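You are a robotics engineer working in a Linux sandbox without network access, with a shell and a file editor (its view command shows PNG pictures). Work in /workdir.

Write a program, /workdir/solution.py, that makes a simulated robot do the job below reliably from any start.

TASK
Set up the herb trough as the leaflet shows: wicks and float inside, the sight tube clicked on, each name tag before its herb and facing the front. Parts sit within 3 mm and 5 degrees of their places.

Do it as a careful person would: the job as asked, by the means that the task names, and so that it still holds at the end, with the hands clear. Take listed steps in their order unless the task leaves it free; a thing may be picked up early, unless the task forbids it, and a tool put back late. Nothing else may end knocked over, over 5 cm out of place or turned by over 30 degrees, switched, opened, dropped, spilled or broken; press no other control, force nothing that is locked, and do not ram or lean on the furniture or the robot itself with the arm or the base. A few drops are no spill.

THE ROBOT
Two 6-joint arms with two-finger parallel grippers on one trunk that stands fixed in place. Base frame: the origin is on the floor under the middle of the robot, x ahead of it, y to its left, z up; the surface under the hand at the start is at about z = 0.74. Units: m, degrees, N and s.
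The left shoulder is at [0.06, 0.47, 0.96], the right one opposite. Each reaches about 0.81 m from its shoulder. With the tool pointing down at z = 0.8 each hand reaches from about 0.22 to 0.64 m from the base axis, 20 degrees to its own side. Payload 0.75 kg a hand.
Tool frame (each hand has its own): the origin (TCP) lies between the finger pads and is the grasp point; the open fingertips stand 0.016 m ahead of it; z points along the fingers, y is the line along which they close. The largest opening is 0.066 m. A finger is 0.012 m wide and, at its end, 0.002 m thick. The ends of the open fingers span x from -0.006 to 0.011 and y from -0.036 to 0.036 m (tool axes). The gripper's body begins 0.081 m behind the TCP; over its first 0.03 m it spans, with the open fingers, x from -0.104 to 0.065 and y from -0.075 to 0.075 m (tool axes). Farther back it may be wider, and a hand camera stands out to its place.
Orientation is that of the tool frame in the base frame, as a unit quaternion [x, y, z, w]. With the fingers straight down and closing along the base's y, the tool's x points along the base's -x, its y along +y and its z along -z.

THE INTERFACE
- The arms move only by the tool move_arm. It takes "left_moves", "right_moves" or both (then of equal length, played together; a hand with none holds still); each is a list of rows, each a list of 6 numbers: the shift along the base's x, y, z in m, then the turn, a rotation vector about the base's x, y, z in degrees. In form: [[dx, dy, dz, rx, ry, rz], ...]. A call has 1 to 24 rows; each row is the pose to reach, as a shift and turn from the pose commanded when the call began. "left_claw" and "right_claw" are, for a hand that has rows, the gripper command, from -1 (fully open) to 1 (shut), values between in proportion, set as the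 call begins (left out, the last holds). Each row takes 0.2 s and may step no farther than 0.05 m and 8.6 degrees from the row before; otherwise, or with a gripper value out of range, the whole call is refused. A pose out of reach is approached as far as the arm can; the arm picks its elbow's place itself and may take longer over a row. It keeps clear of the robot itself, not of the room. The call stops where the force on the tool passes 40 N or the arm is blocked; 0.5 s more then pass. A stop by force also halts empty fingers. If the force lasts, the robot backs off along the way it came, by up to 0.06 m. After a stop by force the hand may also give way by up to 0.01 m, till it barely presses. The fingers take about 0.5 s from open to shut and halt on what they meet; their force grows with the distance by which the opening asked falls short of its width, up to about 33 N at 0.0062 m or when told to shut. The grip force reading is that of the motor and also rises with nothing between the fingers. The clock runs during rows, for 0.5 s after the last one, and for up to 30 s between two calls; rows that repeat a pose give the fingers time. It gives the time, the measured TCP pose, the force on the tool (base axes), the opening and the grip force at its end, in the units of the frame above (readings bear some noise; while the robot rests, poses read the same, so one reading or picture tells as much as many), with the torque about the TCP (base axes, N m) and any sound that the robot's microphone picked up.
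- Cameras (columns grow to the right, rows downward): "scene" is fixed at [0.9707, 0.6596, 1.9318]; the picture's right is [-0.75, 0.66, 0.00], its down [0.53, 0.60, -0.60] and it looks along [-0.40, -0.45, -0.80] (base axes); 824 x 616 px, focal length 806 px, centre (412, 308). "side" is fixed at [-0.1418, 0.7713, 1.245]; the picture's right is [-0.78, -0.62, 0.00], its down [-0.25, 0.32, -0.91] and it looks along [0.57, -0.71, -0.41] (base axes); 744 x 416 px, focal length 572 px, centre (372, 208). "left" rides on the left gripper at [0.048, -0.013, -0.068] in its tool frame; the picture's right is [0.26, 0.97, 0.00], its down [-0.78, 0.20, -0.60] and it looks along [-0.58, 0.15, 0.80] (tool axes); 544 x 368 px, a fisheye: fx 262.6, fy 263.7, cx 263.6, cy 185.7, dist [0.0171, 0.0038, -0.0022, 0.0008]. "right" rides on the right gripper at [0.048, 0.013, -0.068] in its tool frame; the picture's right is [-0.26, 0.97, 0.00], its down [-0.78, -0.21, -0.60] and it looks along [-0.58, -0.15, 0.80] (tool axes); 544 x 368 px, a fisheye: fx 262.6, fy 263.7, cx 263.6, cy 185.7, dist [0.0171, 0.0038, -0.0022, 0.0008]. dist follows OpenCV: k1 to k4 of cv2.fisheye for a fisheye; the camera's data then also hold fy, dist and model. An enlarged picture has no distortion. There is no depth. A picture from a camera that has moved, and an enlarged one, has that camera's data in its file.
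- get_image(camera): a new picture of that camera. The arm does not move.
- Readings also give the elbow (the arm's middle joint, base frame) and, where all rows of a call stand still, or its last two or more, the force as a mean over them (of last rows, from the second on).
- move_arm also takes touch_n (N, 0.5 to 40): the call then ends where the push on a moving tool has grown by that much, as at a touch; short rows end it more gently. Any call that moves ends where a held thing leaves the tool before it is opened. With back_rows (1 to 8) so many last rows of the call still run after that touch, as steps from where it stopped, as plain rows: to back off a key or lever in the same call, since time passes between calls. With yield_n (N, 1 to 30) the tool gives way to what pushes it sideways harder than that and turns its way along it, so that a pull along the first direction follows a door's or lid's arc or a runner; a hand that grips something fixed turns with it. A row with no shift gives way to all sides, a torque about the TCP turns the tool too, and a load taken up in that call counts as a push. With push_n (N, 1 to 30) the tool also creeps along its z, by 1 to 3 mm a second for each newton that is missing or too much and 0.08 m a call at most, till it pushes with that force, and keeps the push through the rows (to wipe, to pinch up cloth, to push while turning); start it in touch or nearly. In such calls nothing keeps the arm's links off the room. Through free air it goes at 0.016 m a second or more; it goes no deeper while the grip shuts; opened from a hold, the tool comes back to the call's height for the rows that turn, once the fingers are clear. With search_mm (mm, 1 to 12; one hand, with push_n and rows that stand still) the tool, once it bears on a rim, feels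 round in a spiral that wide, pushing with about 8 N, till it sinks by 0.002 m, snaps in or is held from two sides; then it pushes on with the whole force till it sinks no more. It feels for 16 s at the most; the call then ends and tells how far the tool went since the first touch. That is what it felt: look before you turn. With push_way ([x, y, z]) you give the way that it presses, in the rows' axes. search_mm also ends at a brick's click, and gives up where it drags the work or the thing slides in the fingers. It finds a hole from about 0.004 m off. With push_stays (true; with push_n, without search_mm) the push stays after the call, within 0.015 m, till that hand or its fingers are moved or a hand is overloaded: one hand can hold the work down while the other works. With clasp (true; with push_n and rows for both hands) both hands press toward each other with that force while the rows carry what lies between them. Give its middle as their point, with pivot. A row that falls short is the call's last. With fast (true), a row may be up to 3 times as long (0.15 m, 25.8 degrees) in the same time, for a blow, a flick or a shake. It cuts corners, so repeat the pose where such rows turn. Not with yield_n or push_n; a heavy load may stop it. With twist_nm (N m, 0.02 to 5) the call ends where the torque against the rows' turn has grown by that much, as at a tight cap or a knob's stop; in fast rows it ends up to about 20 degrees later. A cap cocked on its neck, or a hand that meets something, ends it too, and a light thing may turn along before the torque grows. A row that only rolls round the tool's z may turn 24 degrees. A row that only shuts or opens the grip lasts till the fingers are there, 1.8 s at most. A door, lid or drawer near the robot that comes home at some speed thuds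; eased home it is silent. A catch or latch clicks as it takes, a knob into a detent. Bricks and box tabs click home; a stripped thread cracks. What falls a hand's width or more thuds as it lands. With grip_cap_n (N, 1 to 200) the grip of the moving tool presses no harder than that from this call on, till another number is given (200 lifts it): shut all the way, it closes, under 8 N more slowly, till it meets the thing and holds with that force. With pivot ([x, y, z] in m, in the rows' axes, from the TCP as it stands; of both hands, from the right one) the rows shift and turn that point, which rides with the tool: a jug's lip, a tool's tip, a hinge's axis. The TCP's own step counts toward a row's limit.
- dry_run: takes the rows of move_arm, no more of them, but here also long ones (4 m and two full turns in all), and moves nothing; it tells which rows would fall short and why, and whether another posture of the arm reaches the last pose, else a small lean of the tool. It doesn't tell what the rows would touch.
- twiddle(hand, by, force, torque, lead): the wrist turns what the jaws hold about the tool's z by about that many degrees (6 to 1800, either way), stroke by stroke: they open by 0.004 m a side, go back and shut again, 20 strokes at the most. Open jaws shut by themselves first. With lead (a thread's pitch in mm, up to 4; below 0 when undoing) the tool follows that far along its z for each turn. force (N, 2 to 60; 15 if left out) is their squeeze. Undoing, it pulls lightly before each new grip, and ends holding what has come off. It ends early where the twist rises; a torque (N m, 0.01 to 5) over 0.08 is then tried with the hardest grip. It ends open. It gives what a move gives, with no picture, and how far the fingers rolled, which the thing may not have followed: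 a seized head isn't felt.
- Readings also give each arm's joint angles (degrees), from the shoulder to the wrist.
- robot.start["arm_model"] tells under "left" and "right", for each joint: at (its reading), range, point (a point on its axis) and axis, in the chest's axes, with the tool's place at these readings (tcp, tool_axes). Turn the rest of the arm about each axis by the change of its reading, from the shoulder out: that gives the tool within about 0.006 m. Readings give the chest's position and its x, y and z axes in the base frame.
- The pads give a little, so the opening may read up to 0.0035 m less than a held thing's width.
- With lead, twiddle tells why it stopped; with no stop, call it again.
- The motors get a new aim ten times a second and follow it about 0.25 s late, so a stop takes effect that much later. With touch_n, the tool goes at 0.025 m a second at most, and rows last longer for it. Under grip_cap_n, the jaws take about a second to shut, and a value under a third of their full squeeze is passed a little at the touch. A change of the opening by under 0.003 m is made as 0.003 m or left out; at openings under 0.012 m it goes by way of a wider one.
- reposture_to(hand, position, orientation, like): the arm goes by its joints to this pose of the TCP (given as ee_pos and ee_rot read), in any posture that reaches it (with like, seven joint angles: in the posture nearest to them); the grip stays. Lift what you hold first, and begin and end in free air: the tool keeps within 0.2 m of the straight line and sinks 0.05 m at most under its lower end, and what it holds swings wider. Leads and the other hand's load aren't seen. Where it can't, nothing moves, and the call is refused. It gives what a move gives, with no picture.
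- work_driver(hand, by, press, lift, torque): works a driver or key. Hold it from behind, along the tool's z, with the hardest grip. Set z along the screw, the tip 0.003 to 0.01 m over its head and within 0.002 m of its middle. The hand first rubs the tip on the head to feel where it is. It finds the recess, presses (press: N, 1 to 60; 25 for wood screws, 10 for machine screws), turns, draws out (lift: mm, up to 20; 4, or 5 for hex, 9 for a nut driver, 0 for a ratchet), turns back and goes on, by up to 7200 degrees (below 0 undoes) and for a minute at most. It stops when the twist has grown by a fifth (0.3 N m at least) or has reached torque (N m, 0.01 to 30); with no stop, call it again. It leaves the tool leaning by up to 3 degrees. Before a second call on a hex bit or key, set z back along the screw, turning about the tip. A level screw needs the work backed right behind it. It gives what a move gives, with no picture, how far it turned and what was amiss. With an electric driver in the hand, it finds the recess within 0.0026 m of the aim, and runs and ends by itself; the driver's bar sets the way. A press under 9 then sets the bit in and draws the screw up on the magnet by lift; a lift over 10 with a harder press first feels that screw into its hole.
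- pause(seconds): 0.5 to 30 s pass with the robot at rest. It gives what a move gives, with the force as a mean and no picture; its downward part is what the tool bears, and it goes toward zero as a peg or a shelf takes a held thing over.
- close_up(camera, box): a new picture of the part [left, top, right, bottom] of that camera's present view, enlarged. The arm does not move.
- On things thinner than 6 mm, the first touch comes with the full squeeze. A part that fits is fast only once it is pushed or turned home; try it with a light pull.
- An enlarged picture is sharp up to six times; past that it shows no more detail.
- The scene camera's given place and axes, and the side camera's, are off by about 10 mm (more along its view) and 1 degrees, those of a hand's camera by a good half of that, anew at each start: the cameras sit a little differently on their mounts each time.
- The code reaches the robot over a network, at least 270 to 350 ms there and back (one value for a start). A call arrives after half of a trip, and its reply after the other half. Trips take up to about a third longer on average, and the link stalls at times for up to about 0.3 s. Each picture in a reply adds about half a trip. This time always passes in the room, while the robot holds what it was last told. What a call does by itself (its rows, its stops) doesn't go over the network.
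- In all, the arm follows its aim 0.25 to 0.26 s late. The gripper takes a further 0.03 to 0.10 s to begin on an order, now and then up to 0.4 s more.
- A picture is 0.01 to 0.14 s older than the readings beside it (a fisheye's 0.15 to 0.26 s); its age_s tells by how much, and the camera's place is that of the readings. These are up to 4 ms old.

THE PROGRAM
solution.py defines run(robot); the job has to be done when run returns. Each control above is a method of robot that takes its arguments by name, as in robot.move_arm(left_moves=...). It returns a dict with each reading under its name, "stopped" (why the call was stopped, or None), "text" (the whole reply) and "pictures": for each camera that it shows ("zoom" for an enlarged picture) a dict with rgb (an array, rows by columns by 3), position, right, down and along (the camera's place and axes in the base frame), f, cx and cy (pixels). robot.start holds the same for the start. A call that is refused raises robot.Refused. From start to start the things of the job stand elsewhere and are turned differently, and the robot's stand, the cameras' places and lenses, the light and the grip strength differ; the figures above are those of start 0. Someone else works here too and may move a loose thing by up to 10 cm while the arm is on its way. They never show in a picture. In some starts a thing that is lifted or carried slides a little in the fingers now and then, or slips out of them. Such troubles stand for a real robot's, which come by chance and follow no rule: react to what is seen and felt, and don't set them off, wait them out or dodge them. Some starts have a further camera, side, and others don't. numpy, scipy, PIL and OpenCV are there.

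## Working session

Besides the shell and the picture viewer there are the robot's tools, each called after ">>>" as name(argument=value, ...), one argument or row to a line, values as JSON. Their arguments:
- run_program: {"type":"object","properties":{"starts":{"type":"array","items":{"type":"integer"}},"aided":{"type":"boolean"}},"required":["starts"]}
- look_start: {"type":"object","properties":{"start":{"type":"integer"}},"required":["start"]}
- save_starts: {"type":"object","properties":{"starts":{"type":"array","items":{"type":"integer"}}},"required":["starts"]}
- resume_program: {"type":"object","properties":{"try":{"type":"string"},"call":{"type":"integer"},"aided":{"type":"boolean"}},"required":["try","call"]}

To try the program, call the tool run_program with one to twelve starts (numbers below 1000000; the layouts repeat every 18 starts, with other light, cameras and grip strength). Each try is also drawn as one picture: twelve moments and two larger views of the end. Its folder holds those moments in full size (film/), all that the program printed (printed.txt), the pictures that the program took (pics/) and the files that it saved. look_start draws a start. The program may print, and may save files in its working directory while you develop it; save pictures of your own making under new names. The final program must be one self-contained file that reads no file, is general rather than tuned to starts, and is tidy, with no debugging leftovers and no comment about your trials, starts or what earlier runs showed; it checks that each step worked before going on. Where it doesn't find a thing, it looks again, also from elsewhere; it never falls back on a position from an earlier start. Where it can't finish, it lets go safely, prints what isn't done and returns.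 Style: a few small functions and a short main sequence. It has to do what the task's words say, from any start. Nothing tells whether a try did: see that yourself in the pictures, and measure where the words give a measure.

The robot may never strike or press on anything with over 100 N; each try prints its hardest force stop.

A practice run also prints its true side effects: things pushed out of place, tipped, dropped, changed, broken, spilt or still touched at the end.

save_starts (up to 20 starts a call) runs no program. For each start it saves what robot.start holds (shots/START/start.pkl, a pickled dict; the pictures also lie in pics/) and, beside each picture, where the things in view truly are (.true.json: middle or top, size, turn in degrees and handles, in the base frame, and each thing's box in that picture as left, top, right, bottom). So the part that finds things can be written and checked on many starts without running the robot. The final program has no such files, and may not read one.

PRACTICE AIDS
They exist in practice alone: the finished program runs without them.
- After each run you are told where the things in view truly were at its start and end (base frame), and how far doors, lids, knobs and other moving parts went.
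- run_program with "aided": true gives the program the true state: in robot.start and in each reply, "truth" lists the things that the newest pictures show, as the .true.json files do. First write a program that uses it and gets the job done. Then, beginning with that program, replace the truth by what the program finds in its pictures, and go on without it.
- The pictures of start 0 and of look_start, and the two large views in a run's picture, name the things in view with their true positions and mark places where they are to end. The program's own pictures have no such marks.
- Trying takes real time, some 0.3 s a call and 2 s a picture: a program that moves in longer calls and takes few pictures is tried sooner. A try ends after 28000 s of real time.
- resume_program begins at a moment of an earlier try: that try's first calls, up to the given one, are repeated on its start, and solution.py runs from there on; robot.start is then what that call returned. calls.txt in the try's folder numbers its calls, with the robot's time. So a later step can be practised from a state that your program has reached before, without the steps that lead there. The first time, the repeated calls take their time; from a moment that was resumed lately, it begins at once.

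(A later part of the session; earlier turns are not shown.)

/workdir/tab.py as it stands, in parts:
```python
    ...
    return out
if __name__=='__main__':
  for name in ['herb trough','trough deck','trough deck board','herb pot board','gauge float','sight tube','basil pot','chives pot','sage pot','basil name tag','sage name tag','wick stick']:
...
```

```bash
cd /workdir; ls -R runs | head -70; cut -c1-900 runs/002_start16/printed.txt | head -80; cat runs/002_start16/calls.txt | cut -c1-200
```

```text
runs:
002_start16

runs/002_start16:
calls.txt
film
film.png
pics
printed.txt
solution.py

runs/002_start16/film:
00_0s.png
01_0s.png
02_0s.png
03_5s.png
04_5s.png
05_5s.png
06_5s.png
07_5s.png
08_5s.png
09_7s.png
10_7s.png
11_7s.png

runs/002_start16/pics:
000_left.json
000_left.png
000_right.json
000_right.png
000_scene.json
000_scene.png
000_side.json
000_side.png
001_zoom.json
001_zoom.png
002_zoom.json
002_zoom.png
003_zoom.json
003_zoom.png
004_zoom.json
004_zoom.png
005_zoom.json
005_zoom.png
006_zoom.json
006_zoom.png
007_zoom.json
007_zoom.png
008_zoom.json
008_zoom.png
009_zoom.json
009_zoom.png
010_zoom.json
010_zoom.png
012_left.json
012_left.png
['stopped', 'text', 'time_s', 'left_ee_pos', 'left_ee_rot', 'left_contact_force', 'left_moment', 'left_finger_gap', 'left_grip_force', 'left_joint angles', 'left_elbow', 'right_ee_pos', 'right_ee_rot', 'right_contact_force', 'right_moment', 'right_finger_gap', 'right_grip_force', 'right_joint angles', 'right_elbow', 'chest position', 'chest axes', 'truth', 'pictures', 'arm_model'] ['Refused', '__class__', '__delattr__', '__dict__', '__dir__', '__doc__', '__eq__', '__firstlineno__', '__format__', '__ge__', '__getattr__', '__getattribute__', '__getstate__', '__gt__', '__hash__', '__init__', '__init_subclass__', '__le__',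 '__lt__', '__module__', '__ne__', '__new__', '__reduce__', '__reduce_ex__', '__repr__', '__setattr__', '__sizeof__', '__static_attributes__', '__str__', '__subclasshook__', '__weakref__', '_answer', '_n', 'start']
[{'name': 'herb trough', 'centre': [0.549, -0.054, 0.777], 'size': [0.3, 0.124, 0.075], 'yaw': -95.0, 'tilt': 0, 'foot_top_z': [0.74, 0.815]}, {'name': 'trough deck', 'centre': [0.505, 0.305, 0.768], 'size': [0.29, 0.114, 0.023], 'yaw': 0.0, 'tilt': 0, 'foot_top_z': [0.757, 0.78]}, {'name': 'basil pot', 'centre': [0.432, -0.123, 0.769], 'size': [0.058, 0.058, 0.114], 'yaw': -174.0, 'tilt': 90, 'foot_top_z': [0.728, 0.809]}, {'name': 'basil name tag', 'centre': [0.626, -0.306, 0.769], 'size': [0.044, 0.004, 0.037], 'yaw': -90.0, 'tilt': 0, 'foot_top_z': [0.751, 0.788]}, {'name': 'wick stick', 'centre': [0.425, 0.046, 0.761], 'size': [0.012, 0.012, 0.041], 'yaw': 2.0, 'tilt': 0, 'foot_top_z': [0.74, 0.781]}, {'name': 'chives pot', 'centre': [0.461, -0.586, 0.797], 'size': [0.058, 0.058, 0.114], 'yaw': 76.0, 'tilt': 0, 'foot_top_z': [0.74, 0.854]}, {'name': 'chives name tag', 'centre': [0.5
{'position': array([0.2206, 0.7417, 1.4499]), 'right': array([-0.9184, -0.3957,  0.    ]), 'down': array([-0.2496,  0.5794, -0.7758]), 'along': array([ 0.307 , -0.7125, -0.6309]), 'f': 1385.2, 'cx': 694.2, 'cy': 472.9, 'age_s': 0.024, 'rgb': (616, 824, 3)} ['stopped', 'text', '1.99 times; it has an f, cx and cy of its own', 'truth', 'pictures'] ['zoom']
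{'position': array([0.2206, 0.7417, 1.4499]), 'right': array([-0.9184, -0.3957,  0.    ]), 'down': array([-0.2496,  0.5794, -0.7758]), 'along': array([ 0.307 , -0.7125, -0.6309]), 'f': 3303.1, 'cx': 1298.1, 'cy': 748.7, 'age_s': 0.016, 'rgb': (616, 824, 3)} ['stopped', 'text', '4.74 times; it has an f, cx and cy of its own', 'truth', 'pictures'] ['zoom']
{'position': array([0.2206, 0.7417, 1.4499]), 'right': array([-0.9184, -0.3957,  0.    ]), 'down': array([-0.2496,  0.5794, -0.7758]), 'along': array([ 0.307 , -0.7125, -0.6309]), 'f': 3303.1, 'cx': 871.6, 'cy': 1033.0, 'age_s': 0.045, 'rgb': (616, 824, 3)} ['stopped', 'text', '4.74 times; it has an f, cx and cy of its own', 'truth', 'pictures'] ['zoom']
{'position': array([0.2206, 0.7417, 1.4499]), 'right': array([-0.9184, -0.3957,  0.    ]), 'down': array([-0.2496,  0.5794, -0.7758]), 'along': array([ 0.307 , -0.7125, -0.6309]), 'f': 3303.1, 'cx': 1203.3, 'cy': 322.2, 'age_s': 0.026, 'rgb': (616, 824, 3)} ['stopped', 'text', '4.74 times; it has an f, cx and cy of its own', 'truth', 'pictures'] ['zoom']
{'position': array([0.2206, 0.7417, 1.4499]), 'right': array([-0.9184, -0.3957,  0.    ]), 'down': array([-0.2496,  0.5794, -0.7758]), 'along': array([ 0.307 , -0.7125, -0.6309]), 'f': 3303.1, 'cx': 776.9, 'cy': 701.3, 'age_s': 0.022, 'rgb': (616, 824, 3)} ['stopped', 'text', '4.74 times; it has an f, cx and cy of its own', 'truth', 'pictures'] ['zoom']
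{'position': array([0.2206, 0.7417, 1.4499]), 'right': array([-0.9184, -0.3957,  0.    ]), 'down': array([-0.2496,  0.5794, -0.7758]), 'along': array([ 0.307 , -0.7125, -0.6309]), 'f': 2385.6, 'cx': 367.5, 'cy': 301.2, 'age_s': 0.044, 'rgb': (616, 824, 3)} ['stopped', 'text', '3.42 times; it has an f, cx and cy of its own', 'truth', 'pictures'] ['zoom']
{'position': array([0.2206, 0.7417, 1.4499]), 'right': array([-0.9184, -0.3957,  0.    ]), 'down': array([-0.2496,  0.5794, -0.7758]), 'along': array([ 0.307 , -0.7125, -0.6309]), 'f': 1914.7, 'cx': 554.8, 'cy': -219.4, 'age_s': 0.032, 'rgb': (616, 824, 3)} ['stopped', 'text', '2.75 times; it has an f, cx and cy of its own', 'truth', 'pictures'] ['zoom']
{'position': array([0.2206, 0.7417, 1.4499]), 'right': array([-0.9184, -0.3957,  0.    ]), 'down': array([-0.2496,  0.5794, -0.7758]), 'along': array([ 0.307 , -0.7125, -0.6309]), 'f': 2209.2, 'cx': 418.3, 'cy': 0.6, 'age_s': 0.018, 'rgb': (616, 824, 3)} ['stopped', 'text', '3.17 times; it has an f, cx and cy of its own', 'truth', 'pictures'] ['zoom']
{'position': array([0.2206, 0.7417, 1.4499]), 'right': array([-0.9184, -0.3957,  0.    ]), 'down': array([-0.2496,  0.5794, -0.7758]), 'along': array([ 0.307 , -0.7125, -0.6309]), 'f': 2683.8, 'cx': 34.7, 'cy': 762.3, 'age_s': 0.046, 'rgb': (616, 824, 3)} ['stopped', 'text', '3.85 times; it has an f, cx and cy of its own', 'truth', 'pictures'] ['zoom']
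3.85 times; it has an f, cx and cy of its own
{'position': array([0.2413, 0.0086, 1.1077]), 'right': array([-0.2523,  0.9673,  0.0247]), 'down': array([0.7832, 0.1892, 0.5923]), 'along': array([ 0.5682,  0.1687, -0.8054]), 'f': 591.2, 'cx': 454.4, 'cy': 228.6, 'age_s': 0.233, 'rgb': (544, 544, 3)} ['stopped', 'text', '2.25 times; it has an f, cx and cy of its own', 'truth', 'pictures'] ['zoom']
2.25 times; it has an f, cx and cy of its own
['stopped', 'text', 'taken', 'truth', 'pictures'] ['left']
taken
['stopped', 'text', 'time_s', 'left_ee_pos', 'left_ee_rot', 'left_contact_force', 'left_moment', 'left_finger_gap', 'left_grip_force', 'left_joint angles', 'left_elbow', 'right_ee_pos', 'right_ee_rot', 'right_contact_force', 'right_moment', 'right_finger_gap', 'right_grip_force', 'right_joint angles', 'right_elbow', "left joints allow a turn about the tool's z of", 'chest position', 'chest axes', 'truth', 'pictures'] []
time_s: 6.8
left_ee_pos: [0.2877, 0.0233, 1.0516]
left_ee_rot: [0.002, 1.0, 0.011, -0.005]
left_contact_force: [-6.6, 12.5, -6.0]
left_moment: [-0.02, -0.07, 0.01]
left_finger_gap: 0.066
left_grip_force: 0.1
left_joint angles: [63.0, 33.6, 0.0, 42.1, 0.0, 105.7, 62.7]
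left_elbow: [0.1579, 0.2781, 1.1769]
right_ee_pos: [0.3576, -0.3134, 1.094]
right_ee_rot: [-0.002, 1.0, -0.005, -0.009]
right_contact_force: [0.4, 0.2, 0.2]
right_moment: [0.05, -0.05, 0.03]
right_finger_gap: 0.066
right_grip_force: 0.1
right_joint angles: [27.8, -3.3, 0.0, 87.5, -0.1, 97.1, 27.6]
right_elbow: [0.0968, -0.4502, 1.263]
left joints allow a turn about the tool's z of: [230.0, -110.0]
chest position: [0.0, -0.0, 0.9603]
chest axes: [[1.0, 0.0, 0.0], [0.0, 1.0, 0.0], [0.0, 0.0, 1.0]]
{'stopped': None, 'text': 'left hand would fall short: row 2 (row 2: the arm is stretched; short by 0.457 m and 0.0 degrees; no clear posture reaches the last pose from here)', 'left hand would fall short': 'row 2 (row 2: the arm is stretched; short by 0.457 m and 0.0 degrees; no clear posture reaches the last pose from here)', 'truth': [{'name': 'herb trough', 'centre': [0.549, -0.054, 0.777], 'size': [0.3, 0.124, 0.075], 'yaw': -95.0, 'tilt': 0, 'foot_top_z': [0.74, 0.815]}, {'name': 'trough deck', 'centre': [0.505, 0.305, 0.768], 'size': [0.29, 0.114, 0.023], 'yaw': 0.0, 'tilt': 0, 'foot_top_z': [0.757, 0.78]}, {'name': 'basil pot', 'centre': [0.432, -0.123, 0.769], 'size': [0.058, 0.058, 0.114], 'yaw': -174.0, 'tilt': 90, 'foot_top_z': [0.728, 0.809]}, {'name': 'basil name tag', 'centre': [0.626, -0.306, 0.769], 'size': [0.044, 0.004, 0.037], 'yaw': -90.0, 'tilt': 0, 'foot_top_z': [0
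1 0.2 s close_up
2 0.8 s close_up
3 1.3 s close_up
4 1.9 s close_up
5 2.4 s close_up
6 3.0 s close_up
7 3.5 s close_up
8 4.0 s close_up
9 4.5 s close_up
10 5.0 s close_up
11 5.6 s get_image
12 6.8 s move_arm
13 7.2 s dry_run
```

View /workdir/runs/002_start16/pics/001_zoom.png

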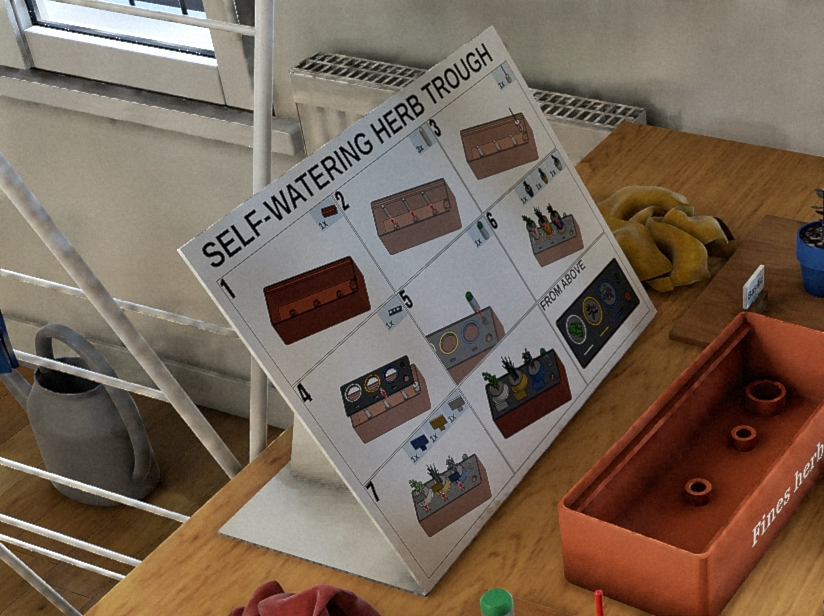

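```bash
cd /workdir; cat > mont.py <<'E'
import sys,numpy as np,cv2
from PIL import Image
def mont(ims,cols,out,w=None,labels=None):
    ims=[np.array(Image.open(i).convert('RGB')) if isinstance(i,str) else i for i in ims]
    if w: ims=[cv2.resize(i,(w,int(i.shape[0]*w/i.shape[1])),interpolation=cv2.INTER_AREA if w<i.shape[1] else cv2.INTER_CUBIC) for i in ims]
    H=max(i.shape[0] for i in ims);W=max(i.shape[1] for i in ims)
    rows=-(-len(ims)//cols)
    M=np.zeros((rows*H,cols*W,3),np.uint8)
    for k,i in enumerate(ims):
        M[k//cols*H:k//cols*H+i.shape[0],k%cols*W:k%cols*W+i.shape[1]]=i
        if labels: cv2.putText(M,str(labels[k]),(k%cols*W+3,k//cols*H+14),0,0.5,(0,255,255),1)
    Image.fromarray(M).save(out)
if __name__=='__main__':
    mont(sys.argv[4:],int(sys.argv[2]),sys.argv[1],int(sys.argv[3]) or None,[s.split('/')[-1][:-4] for s in sys.argv[4:]])
E
python3 mont.py v/a.png 2 0 runs/002_start16/pics/00[2-5]_zoom.png;python3 mont.py v/b.png 2 0 runs/002_start16/pics/00[6-9]_zoom.png
```

```text
(no output)
```

View /workdir/v/a.png

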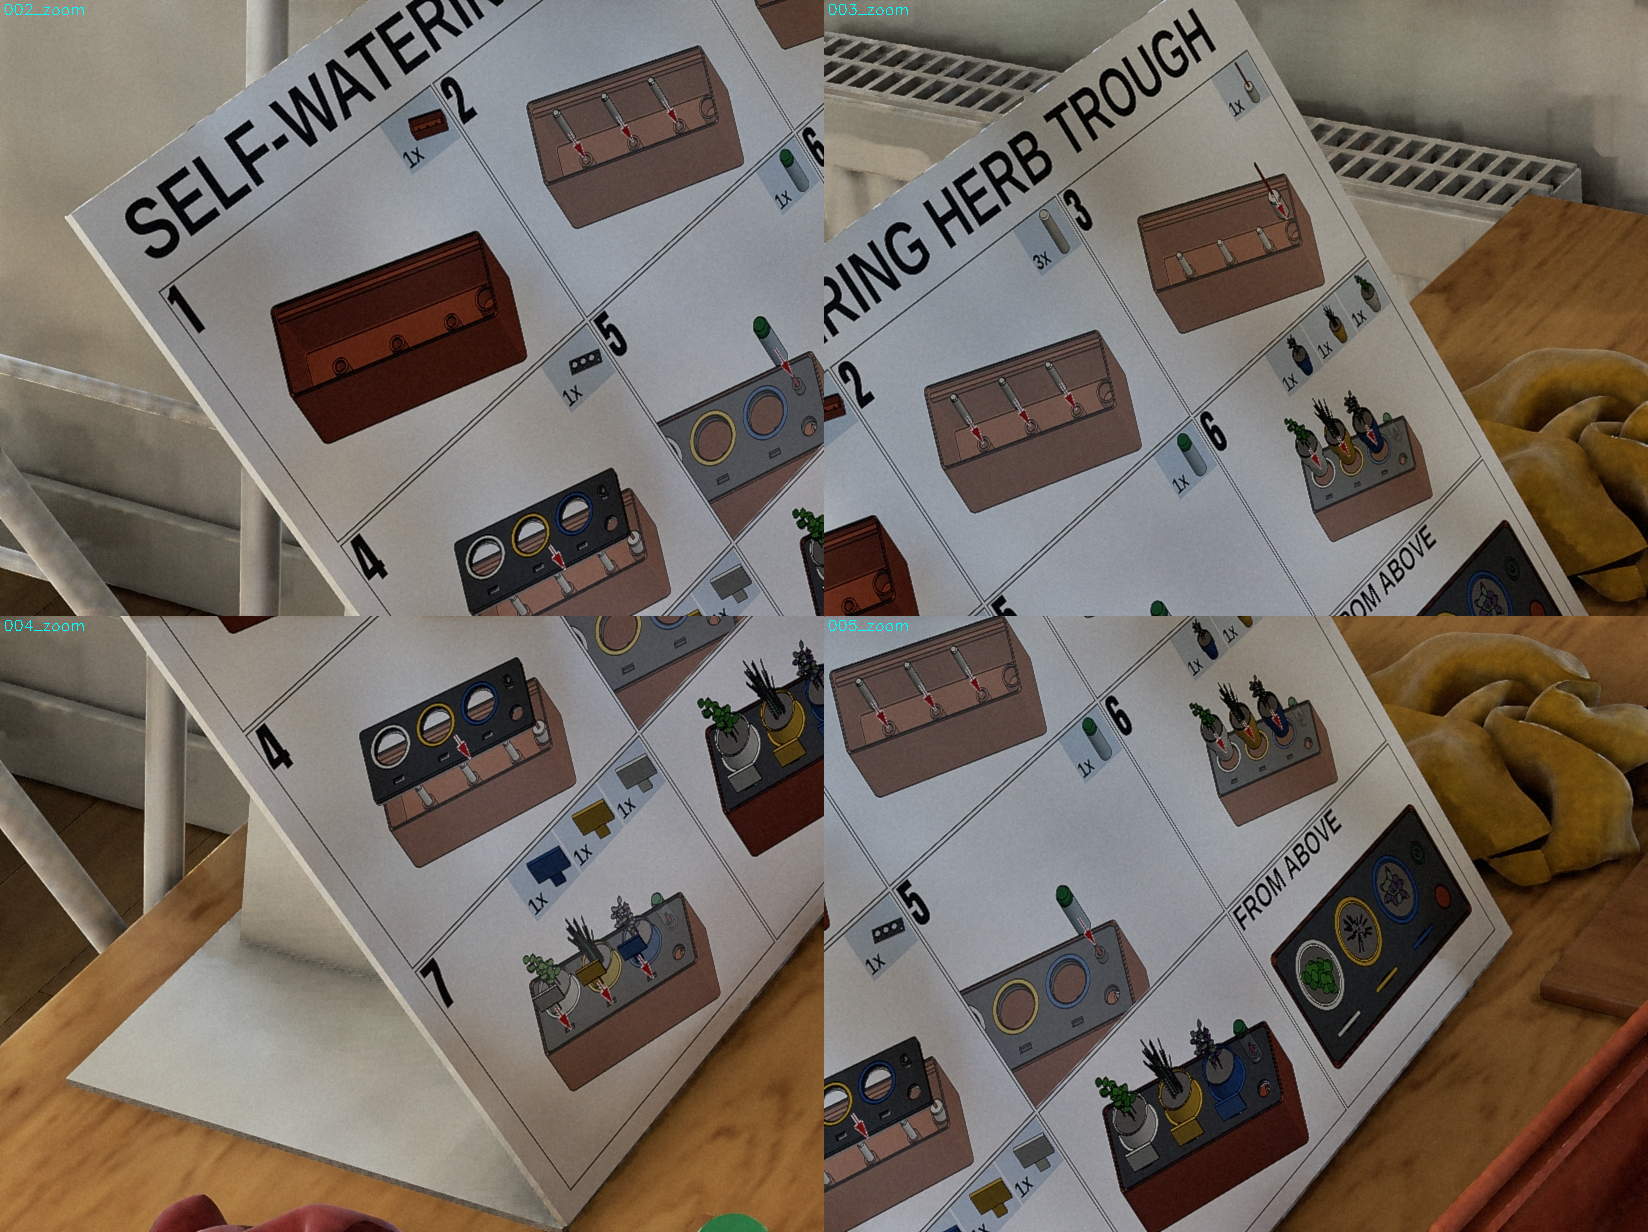

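View /workdir/v/b.png

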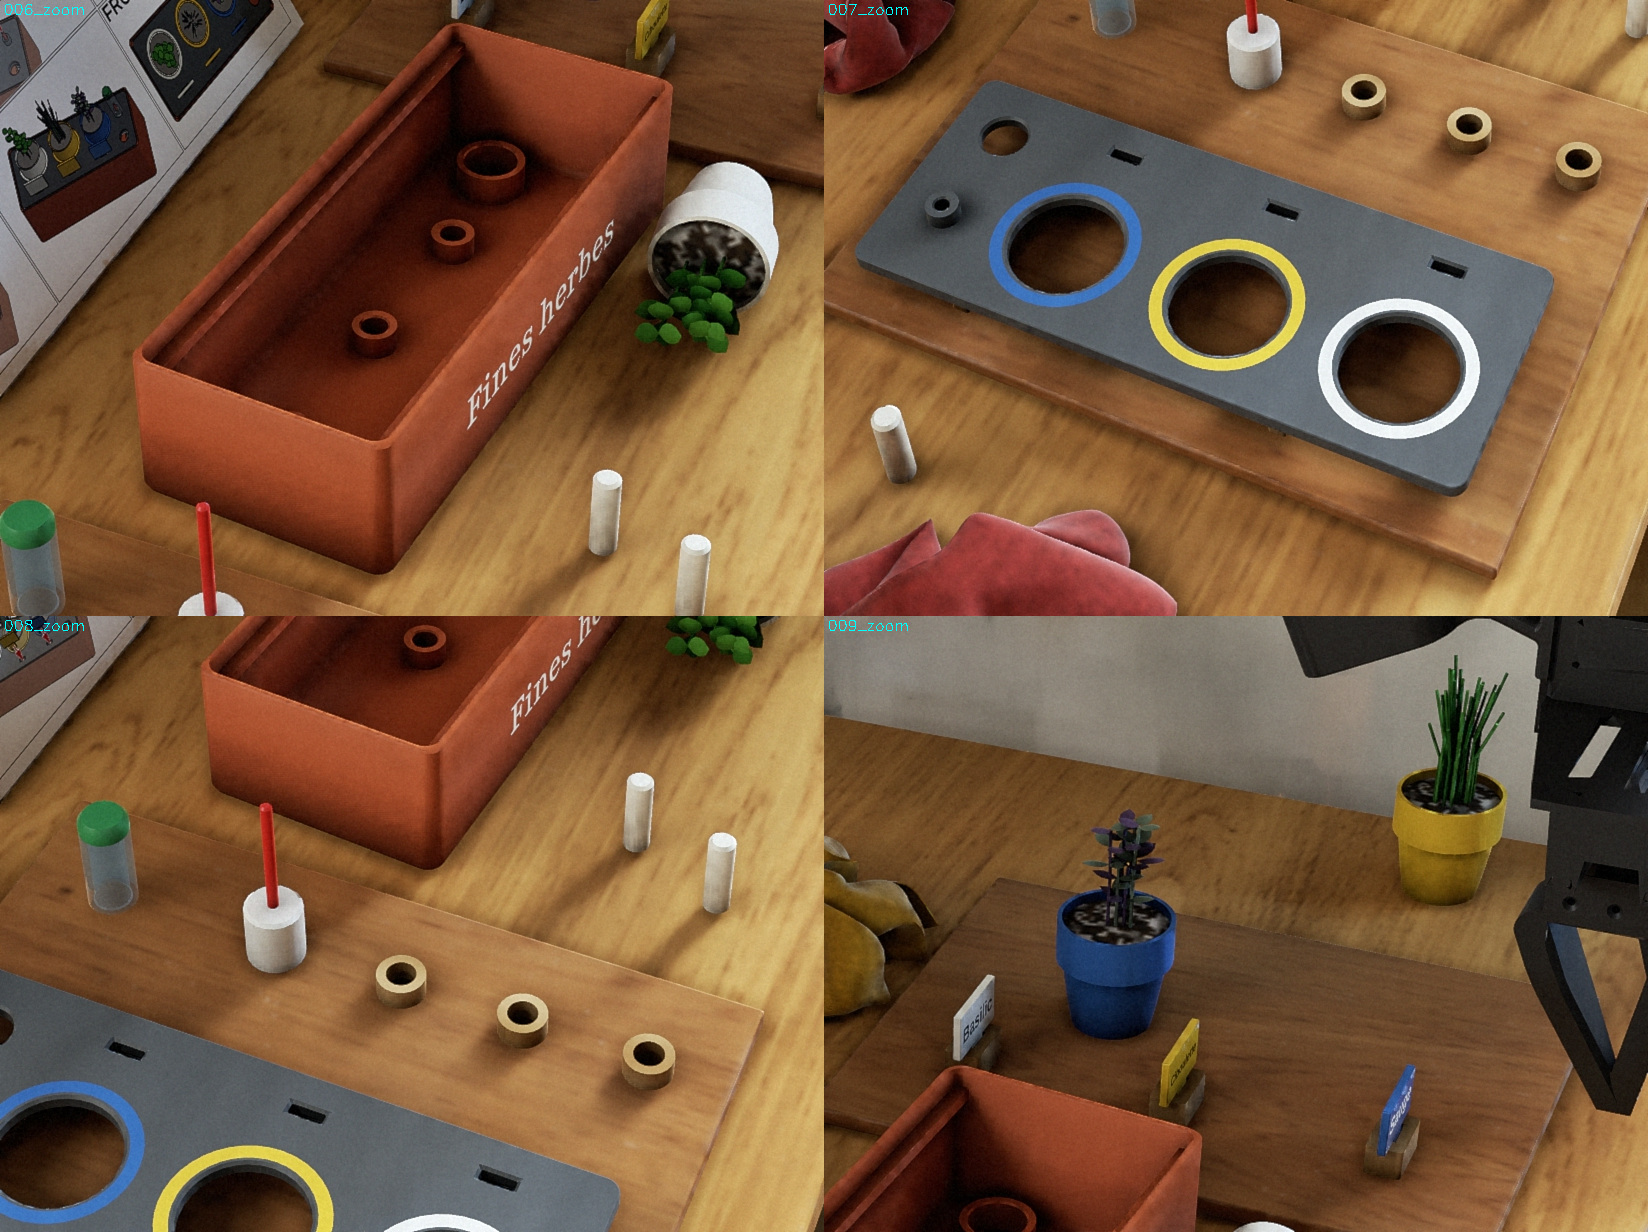

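View /workdir/runs/002_start16/film.png

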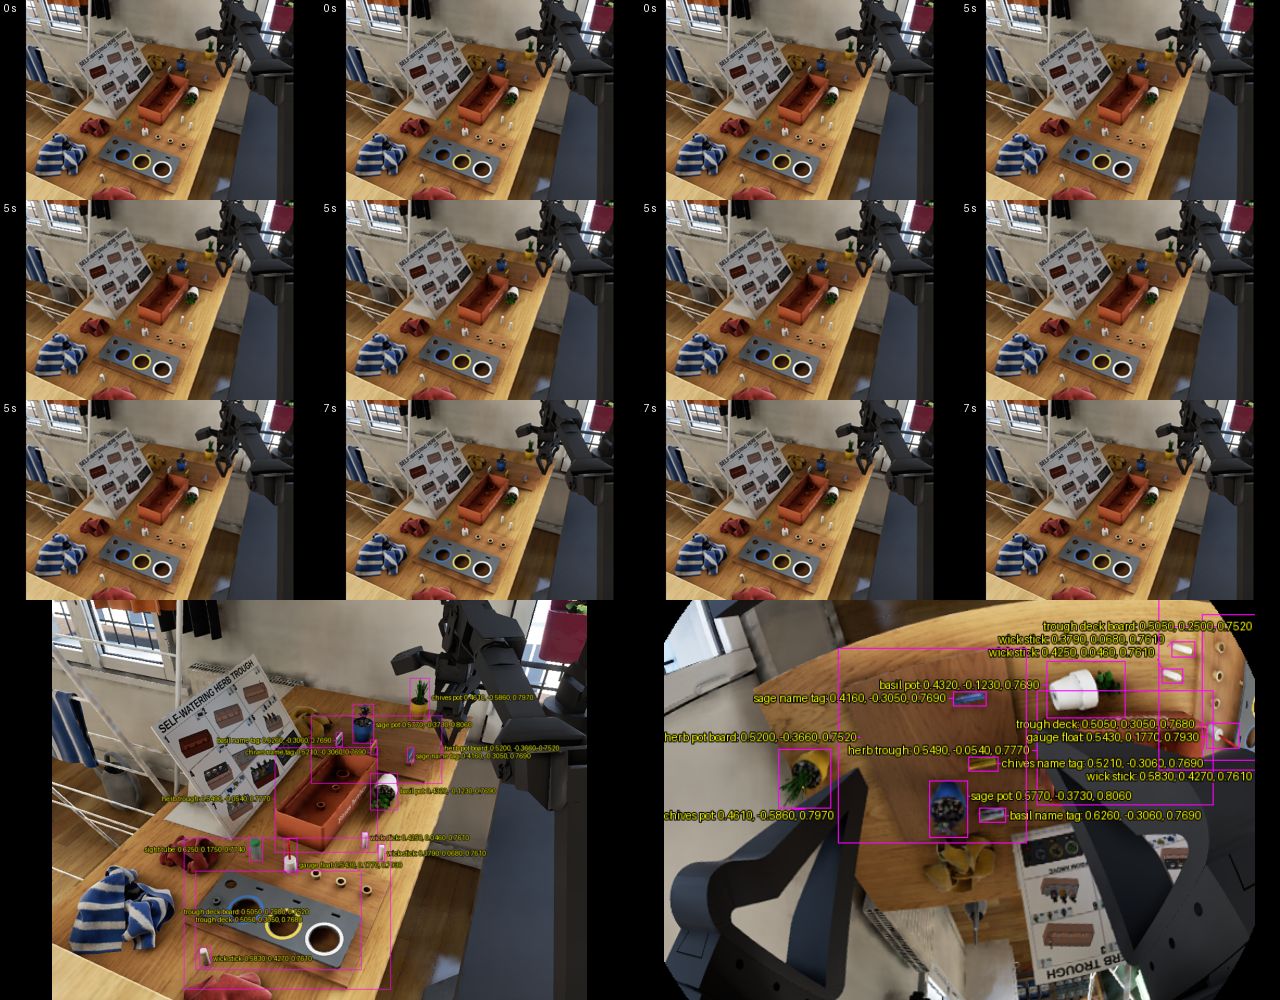

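```bash
cd /workdir; python3 -c "
import pickle,numpy as np,cv2
from mont import mont
ims=[pickle.load(open(f'shots/{s}/start.pkl','rb'))['pictures']['side']['rgb'] for s in range(18)]
mont(ims,3,'v/a.png',620,list(range(18)))
"
```

```text
(no output)
```

View /workdir/v/a.png

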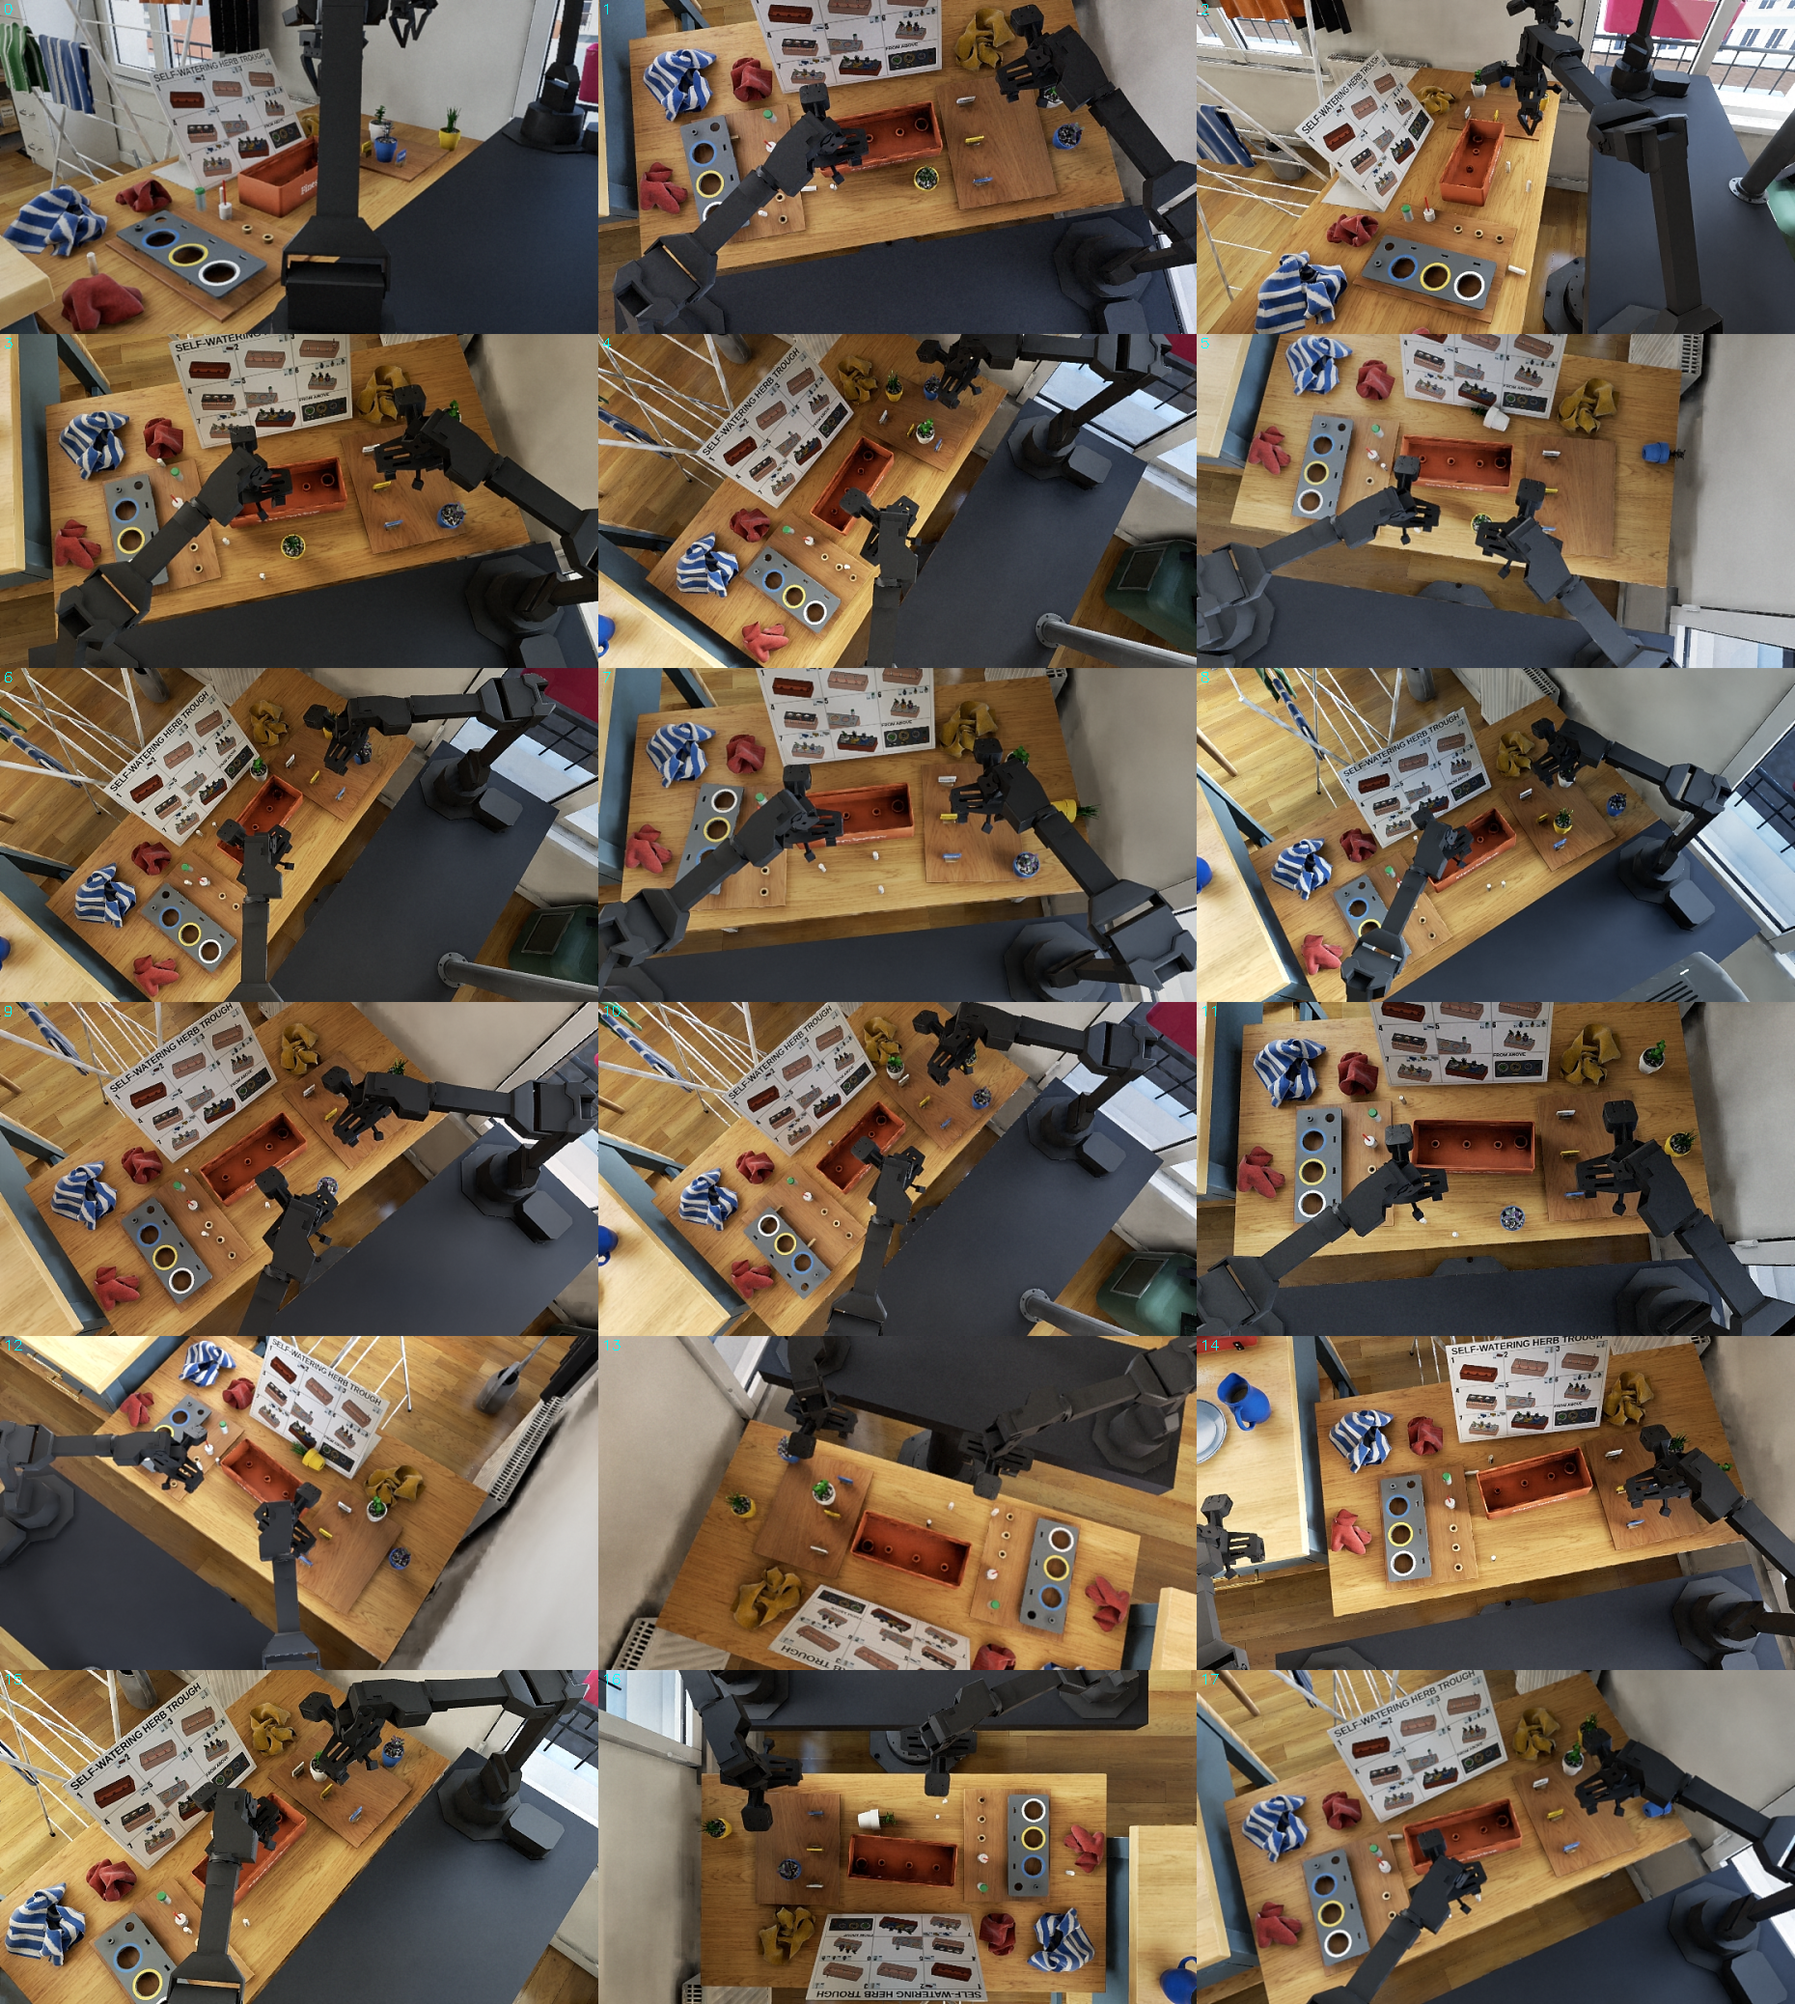

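```bash
cd /workdir; mkdir -p data; cat > solution.py <<'E'
import numpy as np, pickle, time, os
from scipy.spatial.transform import Rotation as R
def run(robot):
    print(os.getcwd(), os.cpu_count(), os.path.exists('/workdir/tab.py'))
    log=[(None,{k:v for k,v in robot.start.items() if k!='pictures'})]
    rng=np.random.default_rng(0)
    t0=time.time()
    def mv(dl,dr,hold=0,n=None):
        dl=np.array(dl,float);dr=np.array(dr,float)
        n=n or int(max(np.linalg.norm(dl[:3])/0.03,np.linalg.norm(dl[3:])/8,np.linalg.norm(dr[:3])/0.03,np.linalg.norm(dr[3:])/8))+1
        f=[min(1,(i+1)/n) for i in range(n+hold)]
        r=robot.move_arm(left_moves=[(dl*x).tolist() for x in f],right_moves=[(dr*x).tolist() for x in f])
        log.append(((dl,dr,n,hold),r))
        return r
    s=robot.start
    mv(list(np.array([0.42,0.0,0.93])-s['left_ee_pos'])+[0,0,0],list(np.array([0.42,-0.35,0.95])-s['right_ee_pos'])+[0,0,0])
    for i in range(3): mv([0]*6,[0]*6,2)
    for ax in range(3):
        for sg,n in ((1,10),(-1,14),(1,4)):
            for i in range(n):
                d=np.zeros(6);d[ax]=sg*0.001
                mv(d,d)
    for ax in range(3,6):
        for sg,n in ((1,6),(-1,10),(1,4)):
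            for i in range(n):
                d=np.zeros(6);d[ax]=sg*0.5
                mv(d,d)
    cur=np.zeros(6)
    for i in range(40):
        t=rng.uniform(-1,1,6)*[0.03,0.03,0.02,5,5,20]
        if i%2: t=cur+(t-cur)*0.1
        mv(t-cur,t-cur);cur=t
        if i%5==0: mv([0]*6,[0]*6,2)
    print('real',time.time()-t0,len(log))
    pickle.dump(log,open('log.pkl','wb'))
    t0=time.time()
    robot.get_image(camera='left');robot.get_image(camera='right')
    print('real',time.time()-t0)
    robot.move_arm(left_moves=[[0]*6]*3,right_moves=[[0]*6]*3,left_claw=1,right_claw=0.3)
    robot.get_image(camera='left');robot.get_image(camera='right')
    t0=time.time()
    robot.close_up(camera='left',box=[170,90,370,290]);robot.close_up(camera='right',box=[170,90,370,290])
    robot.close_up(camera='left',box=[0,0,544,368]);robot.close_up(camera='right',box=[90,0,458,368])
    print('real',time.time()-t0)
E
```

```text
(no output)
```

>>> run_program(
  starts=[0,3],
)

```text
start 0: the program ran to its end; ended at 223 s after 205 calls; force stops 0; side effects: none; picture: runs/003_start0/film.png
truly, at the start (base frame, m): herb trough middle [0.494, -0.009, 0.777], turned -87.0 degrees; trough deck middle [0.455, 0.355, 0.768], turned 0.0 degrees; basil pot middle [0.492, -0.382, 0.806], turned -18.0 degrees; basil name tag middle [0.564, -0.259, 0.769], turned -89.0 degrees; wick stick middle [0.382, -0.031, 0.761], turned 120.0 degrees; chives pot middle [0.312, -0.474, 0.797], turned -28.0 degrees; chives name tag middle [0.459, -0.261, 0.769], turned -89.0 degrees; wick stick middle [0.556, 0.482, 0.761], turned 31.0 degrees; sage pot middle [0.405, -0.267, 0.806], turned 90.0 degrees; sage name tag middle [0.354, -0.262, 0.769], turned -89.0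 degrees; wick stick middle [0.556, 0.179, 0.77], turned 42.0 degrees; gauge float middle [0.509, 0.214, 0.793], turned -15.0 degrees; sight tube middle [0.575, 0.225, 0.774], turned 90.0 degrees; herb pot board middle [0.46, -0.321, 0.752], turned -89.0 degrees; trough deck board middle [0.455, 0.3, 0.752], turned -90.0 degrees
truly, at the end (base frame, m): herb trough middle [0.494, -0.009, 0.777], turned -87.0 degrees; trough deck middle [0.455, 0.355, 0.768], turned 0.0 degrees; basil pot middle [0.492, -0.382, 0.806], turned -18.0 degrees; basil name tag middle [0.564, -0.259, 0.769], turned -89.0 degrees; wick stick middle [0.382, -0.031, 0.761], turned 120.0 degrees; chives pot middle [0.312, -0.474, 0.797], turned -28.0 degrees; chives name tag middle [0.459, -0.261, 0.769], turned -89.0 degrees; wick stick middle [0.556, 0.482, 0.761], turned 31.0 degrees; sage pot middle [0.405, -0.267, 0.806], turned 90.0 degrees; sage name tag middle [0.354, -0.262, 0.769], turned -89.0 degrees; wick stick middle [0.556, 0.179, 0.77], turned 42.0 degrees; gauge float middle [0.509, 0.214, 0.793], turned -15.0 degrees; sight tube middle [0.575, 0.225, 0.774], turned 90.0 degrees; herb pot board middle [0.46, -0.321, 0.752], turned -89.0 degrees; trough deck board middle [0.455, 0.3, 0.752], turned -90.0 degrees; herb trough leaflet middle [0.746, -0.037, 0.873], turned -89.0 degrees
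/workdir/runs/003_start0 2 True
real 193.1759741306305 197
real 4.736107587814331
real 5.690471649169922

start 3: the program ran to its end; ended at 233 s after 205 calls; force stops 0; side effects: none; picture: runs/003_start3/film.png
truly, at the start (base frame, m): herb trough middle [0.437, -0.016, 0.777], turned -92.0 degrees; trough deck middle [0.413, 0.368, 0.768], turned 4.0 degrees; basil pot middle [0.548, -0.483, 0.797], turned -158.0 degrees; basil name tag middle [0.513, -0.262, 0.769], turned -88.0 degrees; wick stick middle [0.24, 0.077, 0.761], turned -113.0 degrees; chives pot middle [0.293, -0.01, 0.797], turned -57.0 degrees; chives name tag middle [0.408, -0.265, 0.769], turned -88.0 degrees; wick stick middle [0.346, 0.151, 0.761], turned -4.0 degrees; sage pot middle [0.29, -0.406, 0.806], turned 160.0 degrees; sage name tag middle [0.303, -0.268, 0.769], turned -88.0 degrees; wick stick middle [0.583, 0.283, 0.77], turned -93.0 degrees; gauge float middle [0.465, 0.254, 0.793], turned -141.0 degrees; sight tube middle [0.542, 0.246, 0.774], turned 94.0 degrees; herb pot board middle [0.41, -0.325, 0.752], turned -88.0 degrees; trough deck board middle [0.417, 0.313, 0.752], turned -86.0 degrees; herb trough leaflet middle [0.715, -0.03, 0.873], turned -89.0 degrees
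truly, at the end (base frame, m): herb trough middle [0.437, -0.016, 0.777], turned -92.0 degrees; trough deck middle [0.413, 0.368, 0.768], turned 4.0 degrees; basil pot middle [0.548, -0.483, 0.797], turned -158.0 degrees; basil name tag middle [0.513, -0.262, 0.769], turned -88.0 degrees; wick stick middle [0.24, 0.077, 0.761], turned -113.0 degrees; chives pot middle [0.293, -0.01, 0.797], turned -57.0 degrees; chives name tag middle [0.408, -0.265, 0.769], turned -88.0 degrees; wick stick middle [0.346, 0.151, 0.761], turned -4.0 degrees; sage pot middle [0.29, -0.406, 0.806], turned 160.0 degrees; sage name tag middle [0.303, -0.268, 0.769], turned -88.0 degrees; wick stick middle [0.583, 0.283, 0.77], turned -93.0 degrees; gauge float middle [0.465, 0.254, 0.793], turned -141.0 degrees; sight tube middle [0.542, 0.246, 0.774], turned 94.0 degrees; herb pot board middle [0.41, -0.325, 0.752], turned -88.0 degrees; serviette middle [0.663, -0.339, 0.76], its own corners [[0.593, -0.374, 0.751], [0.62, -0.269, 0.758], [0.621, -0.286, 0.757], [0.737, -0.434, 0.741]], 25% lying open; herb trough leaflet middle [0.715, -0.03, 0.873], turned -89.0 degrees
/workdir/runs/003_start3 2 True
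real 199.936452627182 197
real 3.7312958240509033
real 5.753899097442627
```

```bash
cd /workdir; ls runs runs/*start0 runs/*start0/pics; cat runs/*start[03]/printed.txt; cat runs/*start0/pics/*zoom.json
```

```text
runs:
002_start16
003_start0
003_start3

runs/003_start0:
calls.txt
film
film.png
log.pkl
pics
printed.txt
solution.py

runs/003_start0/pics:
000_left.json
000_left.png
000_right.json
000_right.png
000_scene.json
000_scene.png
000_side.json
000_side.png
229_left.json
229_left.png
230_right.json
230_right.png
233_left.json
233_left.png
234_right.json
234_right.png
235_zoom.json
235_zoom.png
236_zoom.json
236_zoom.png
237_zoom.json
237_zoom.png
238_zoom.json
238_zoom.png
/workdir/runs/003_start0 2 True
real 193.1759741306305 197
real 4.736107587814331
real 5.690471649169922
/workdir/runs/003_start3 2 True
real 199.936452627182 197
real 3.7312958240509033
real 5.753899097442627
{"position": [0.3585, -0.0044, 0.9867], "right": [-0.5958, 0.8031, 0.0082], "down": [0.6425, 0.4704, 0.6049], "along": [0.4818, 0.3657, -0.7963], "f": 644.8, "cx": 252.5, "cy": 259.0, "age_s": 0.22}{"position": [0.3611, -0.3365, 1.0278], "right": [-0.0588, 0.9982, -0.0159], "down": [0.8068, 0.0569, 0.5881], "along": [0.5879, 0.0218, -0.8087], "f": 644.8, "cx": 252.5, "cy": 259.0, "age_s": 0.192}{"position": [0.3585, -0.0044, 0.9868], "right": [-0.5957, 0.8031, 0.0082], "down": [0.6425, 0.4704, 0.6049], "along": [0.4819, 0.3656, -0.7963], "f": 126.9, "cx": 271.8, "cy": 271.8, "age_s": 0.228}{"position": [0.361, -0.3365, 1.0278], "right": [-0.0589, 0.9982, -0.0158], "down": [0.8068, 0.057, 0.5881], "along": [0.5879, 0.0219, -0.8087], "f": 255.7, "cx": 249.1, "cy": 275.6, "age_s": 0.173}
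```

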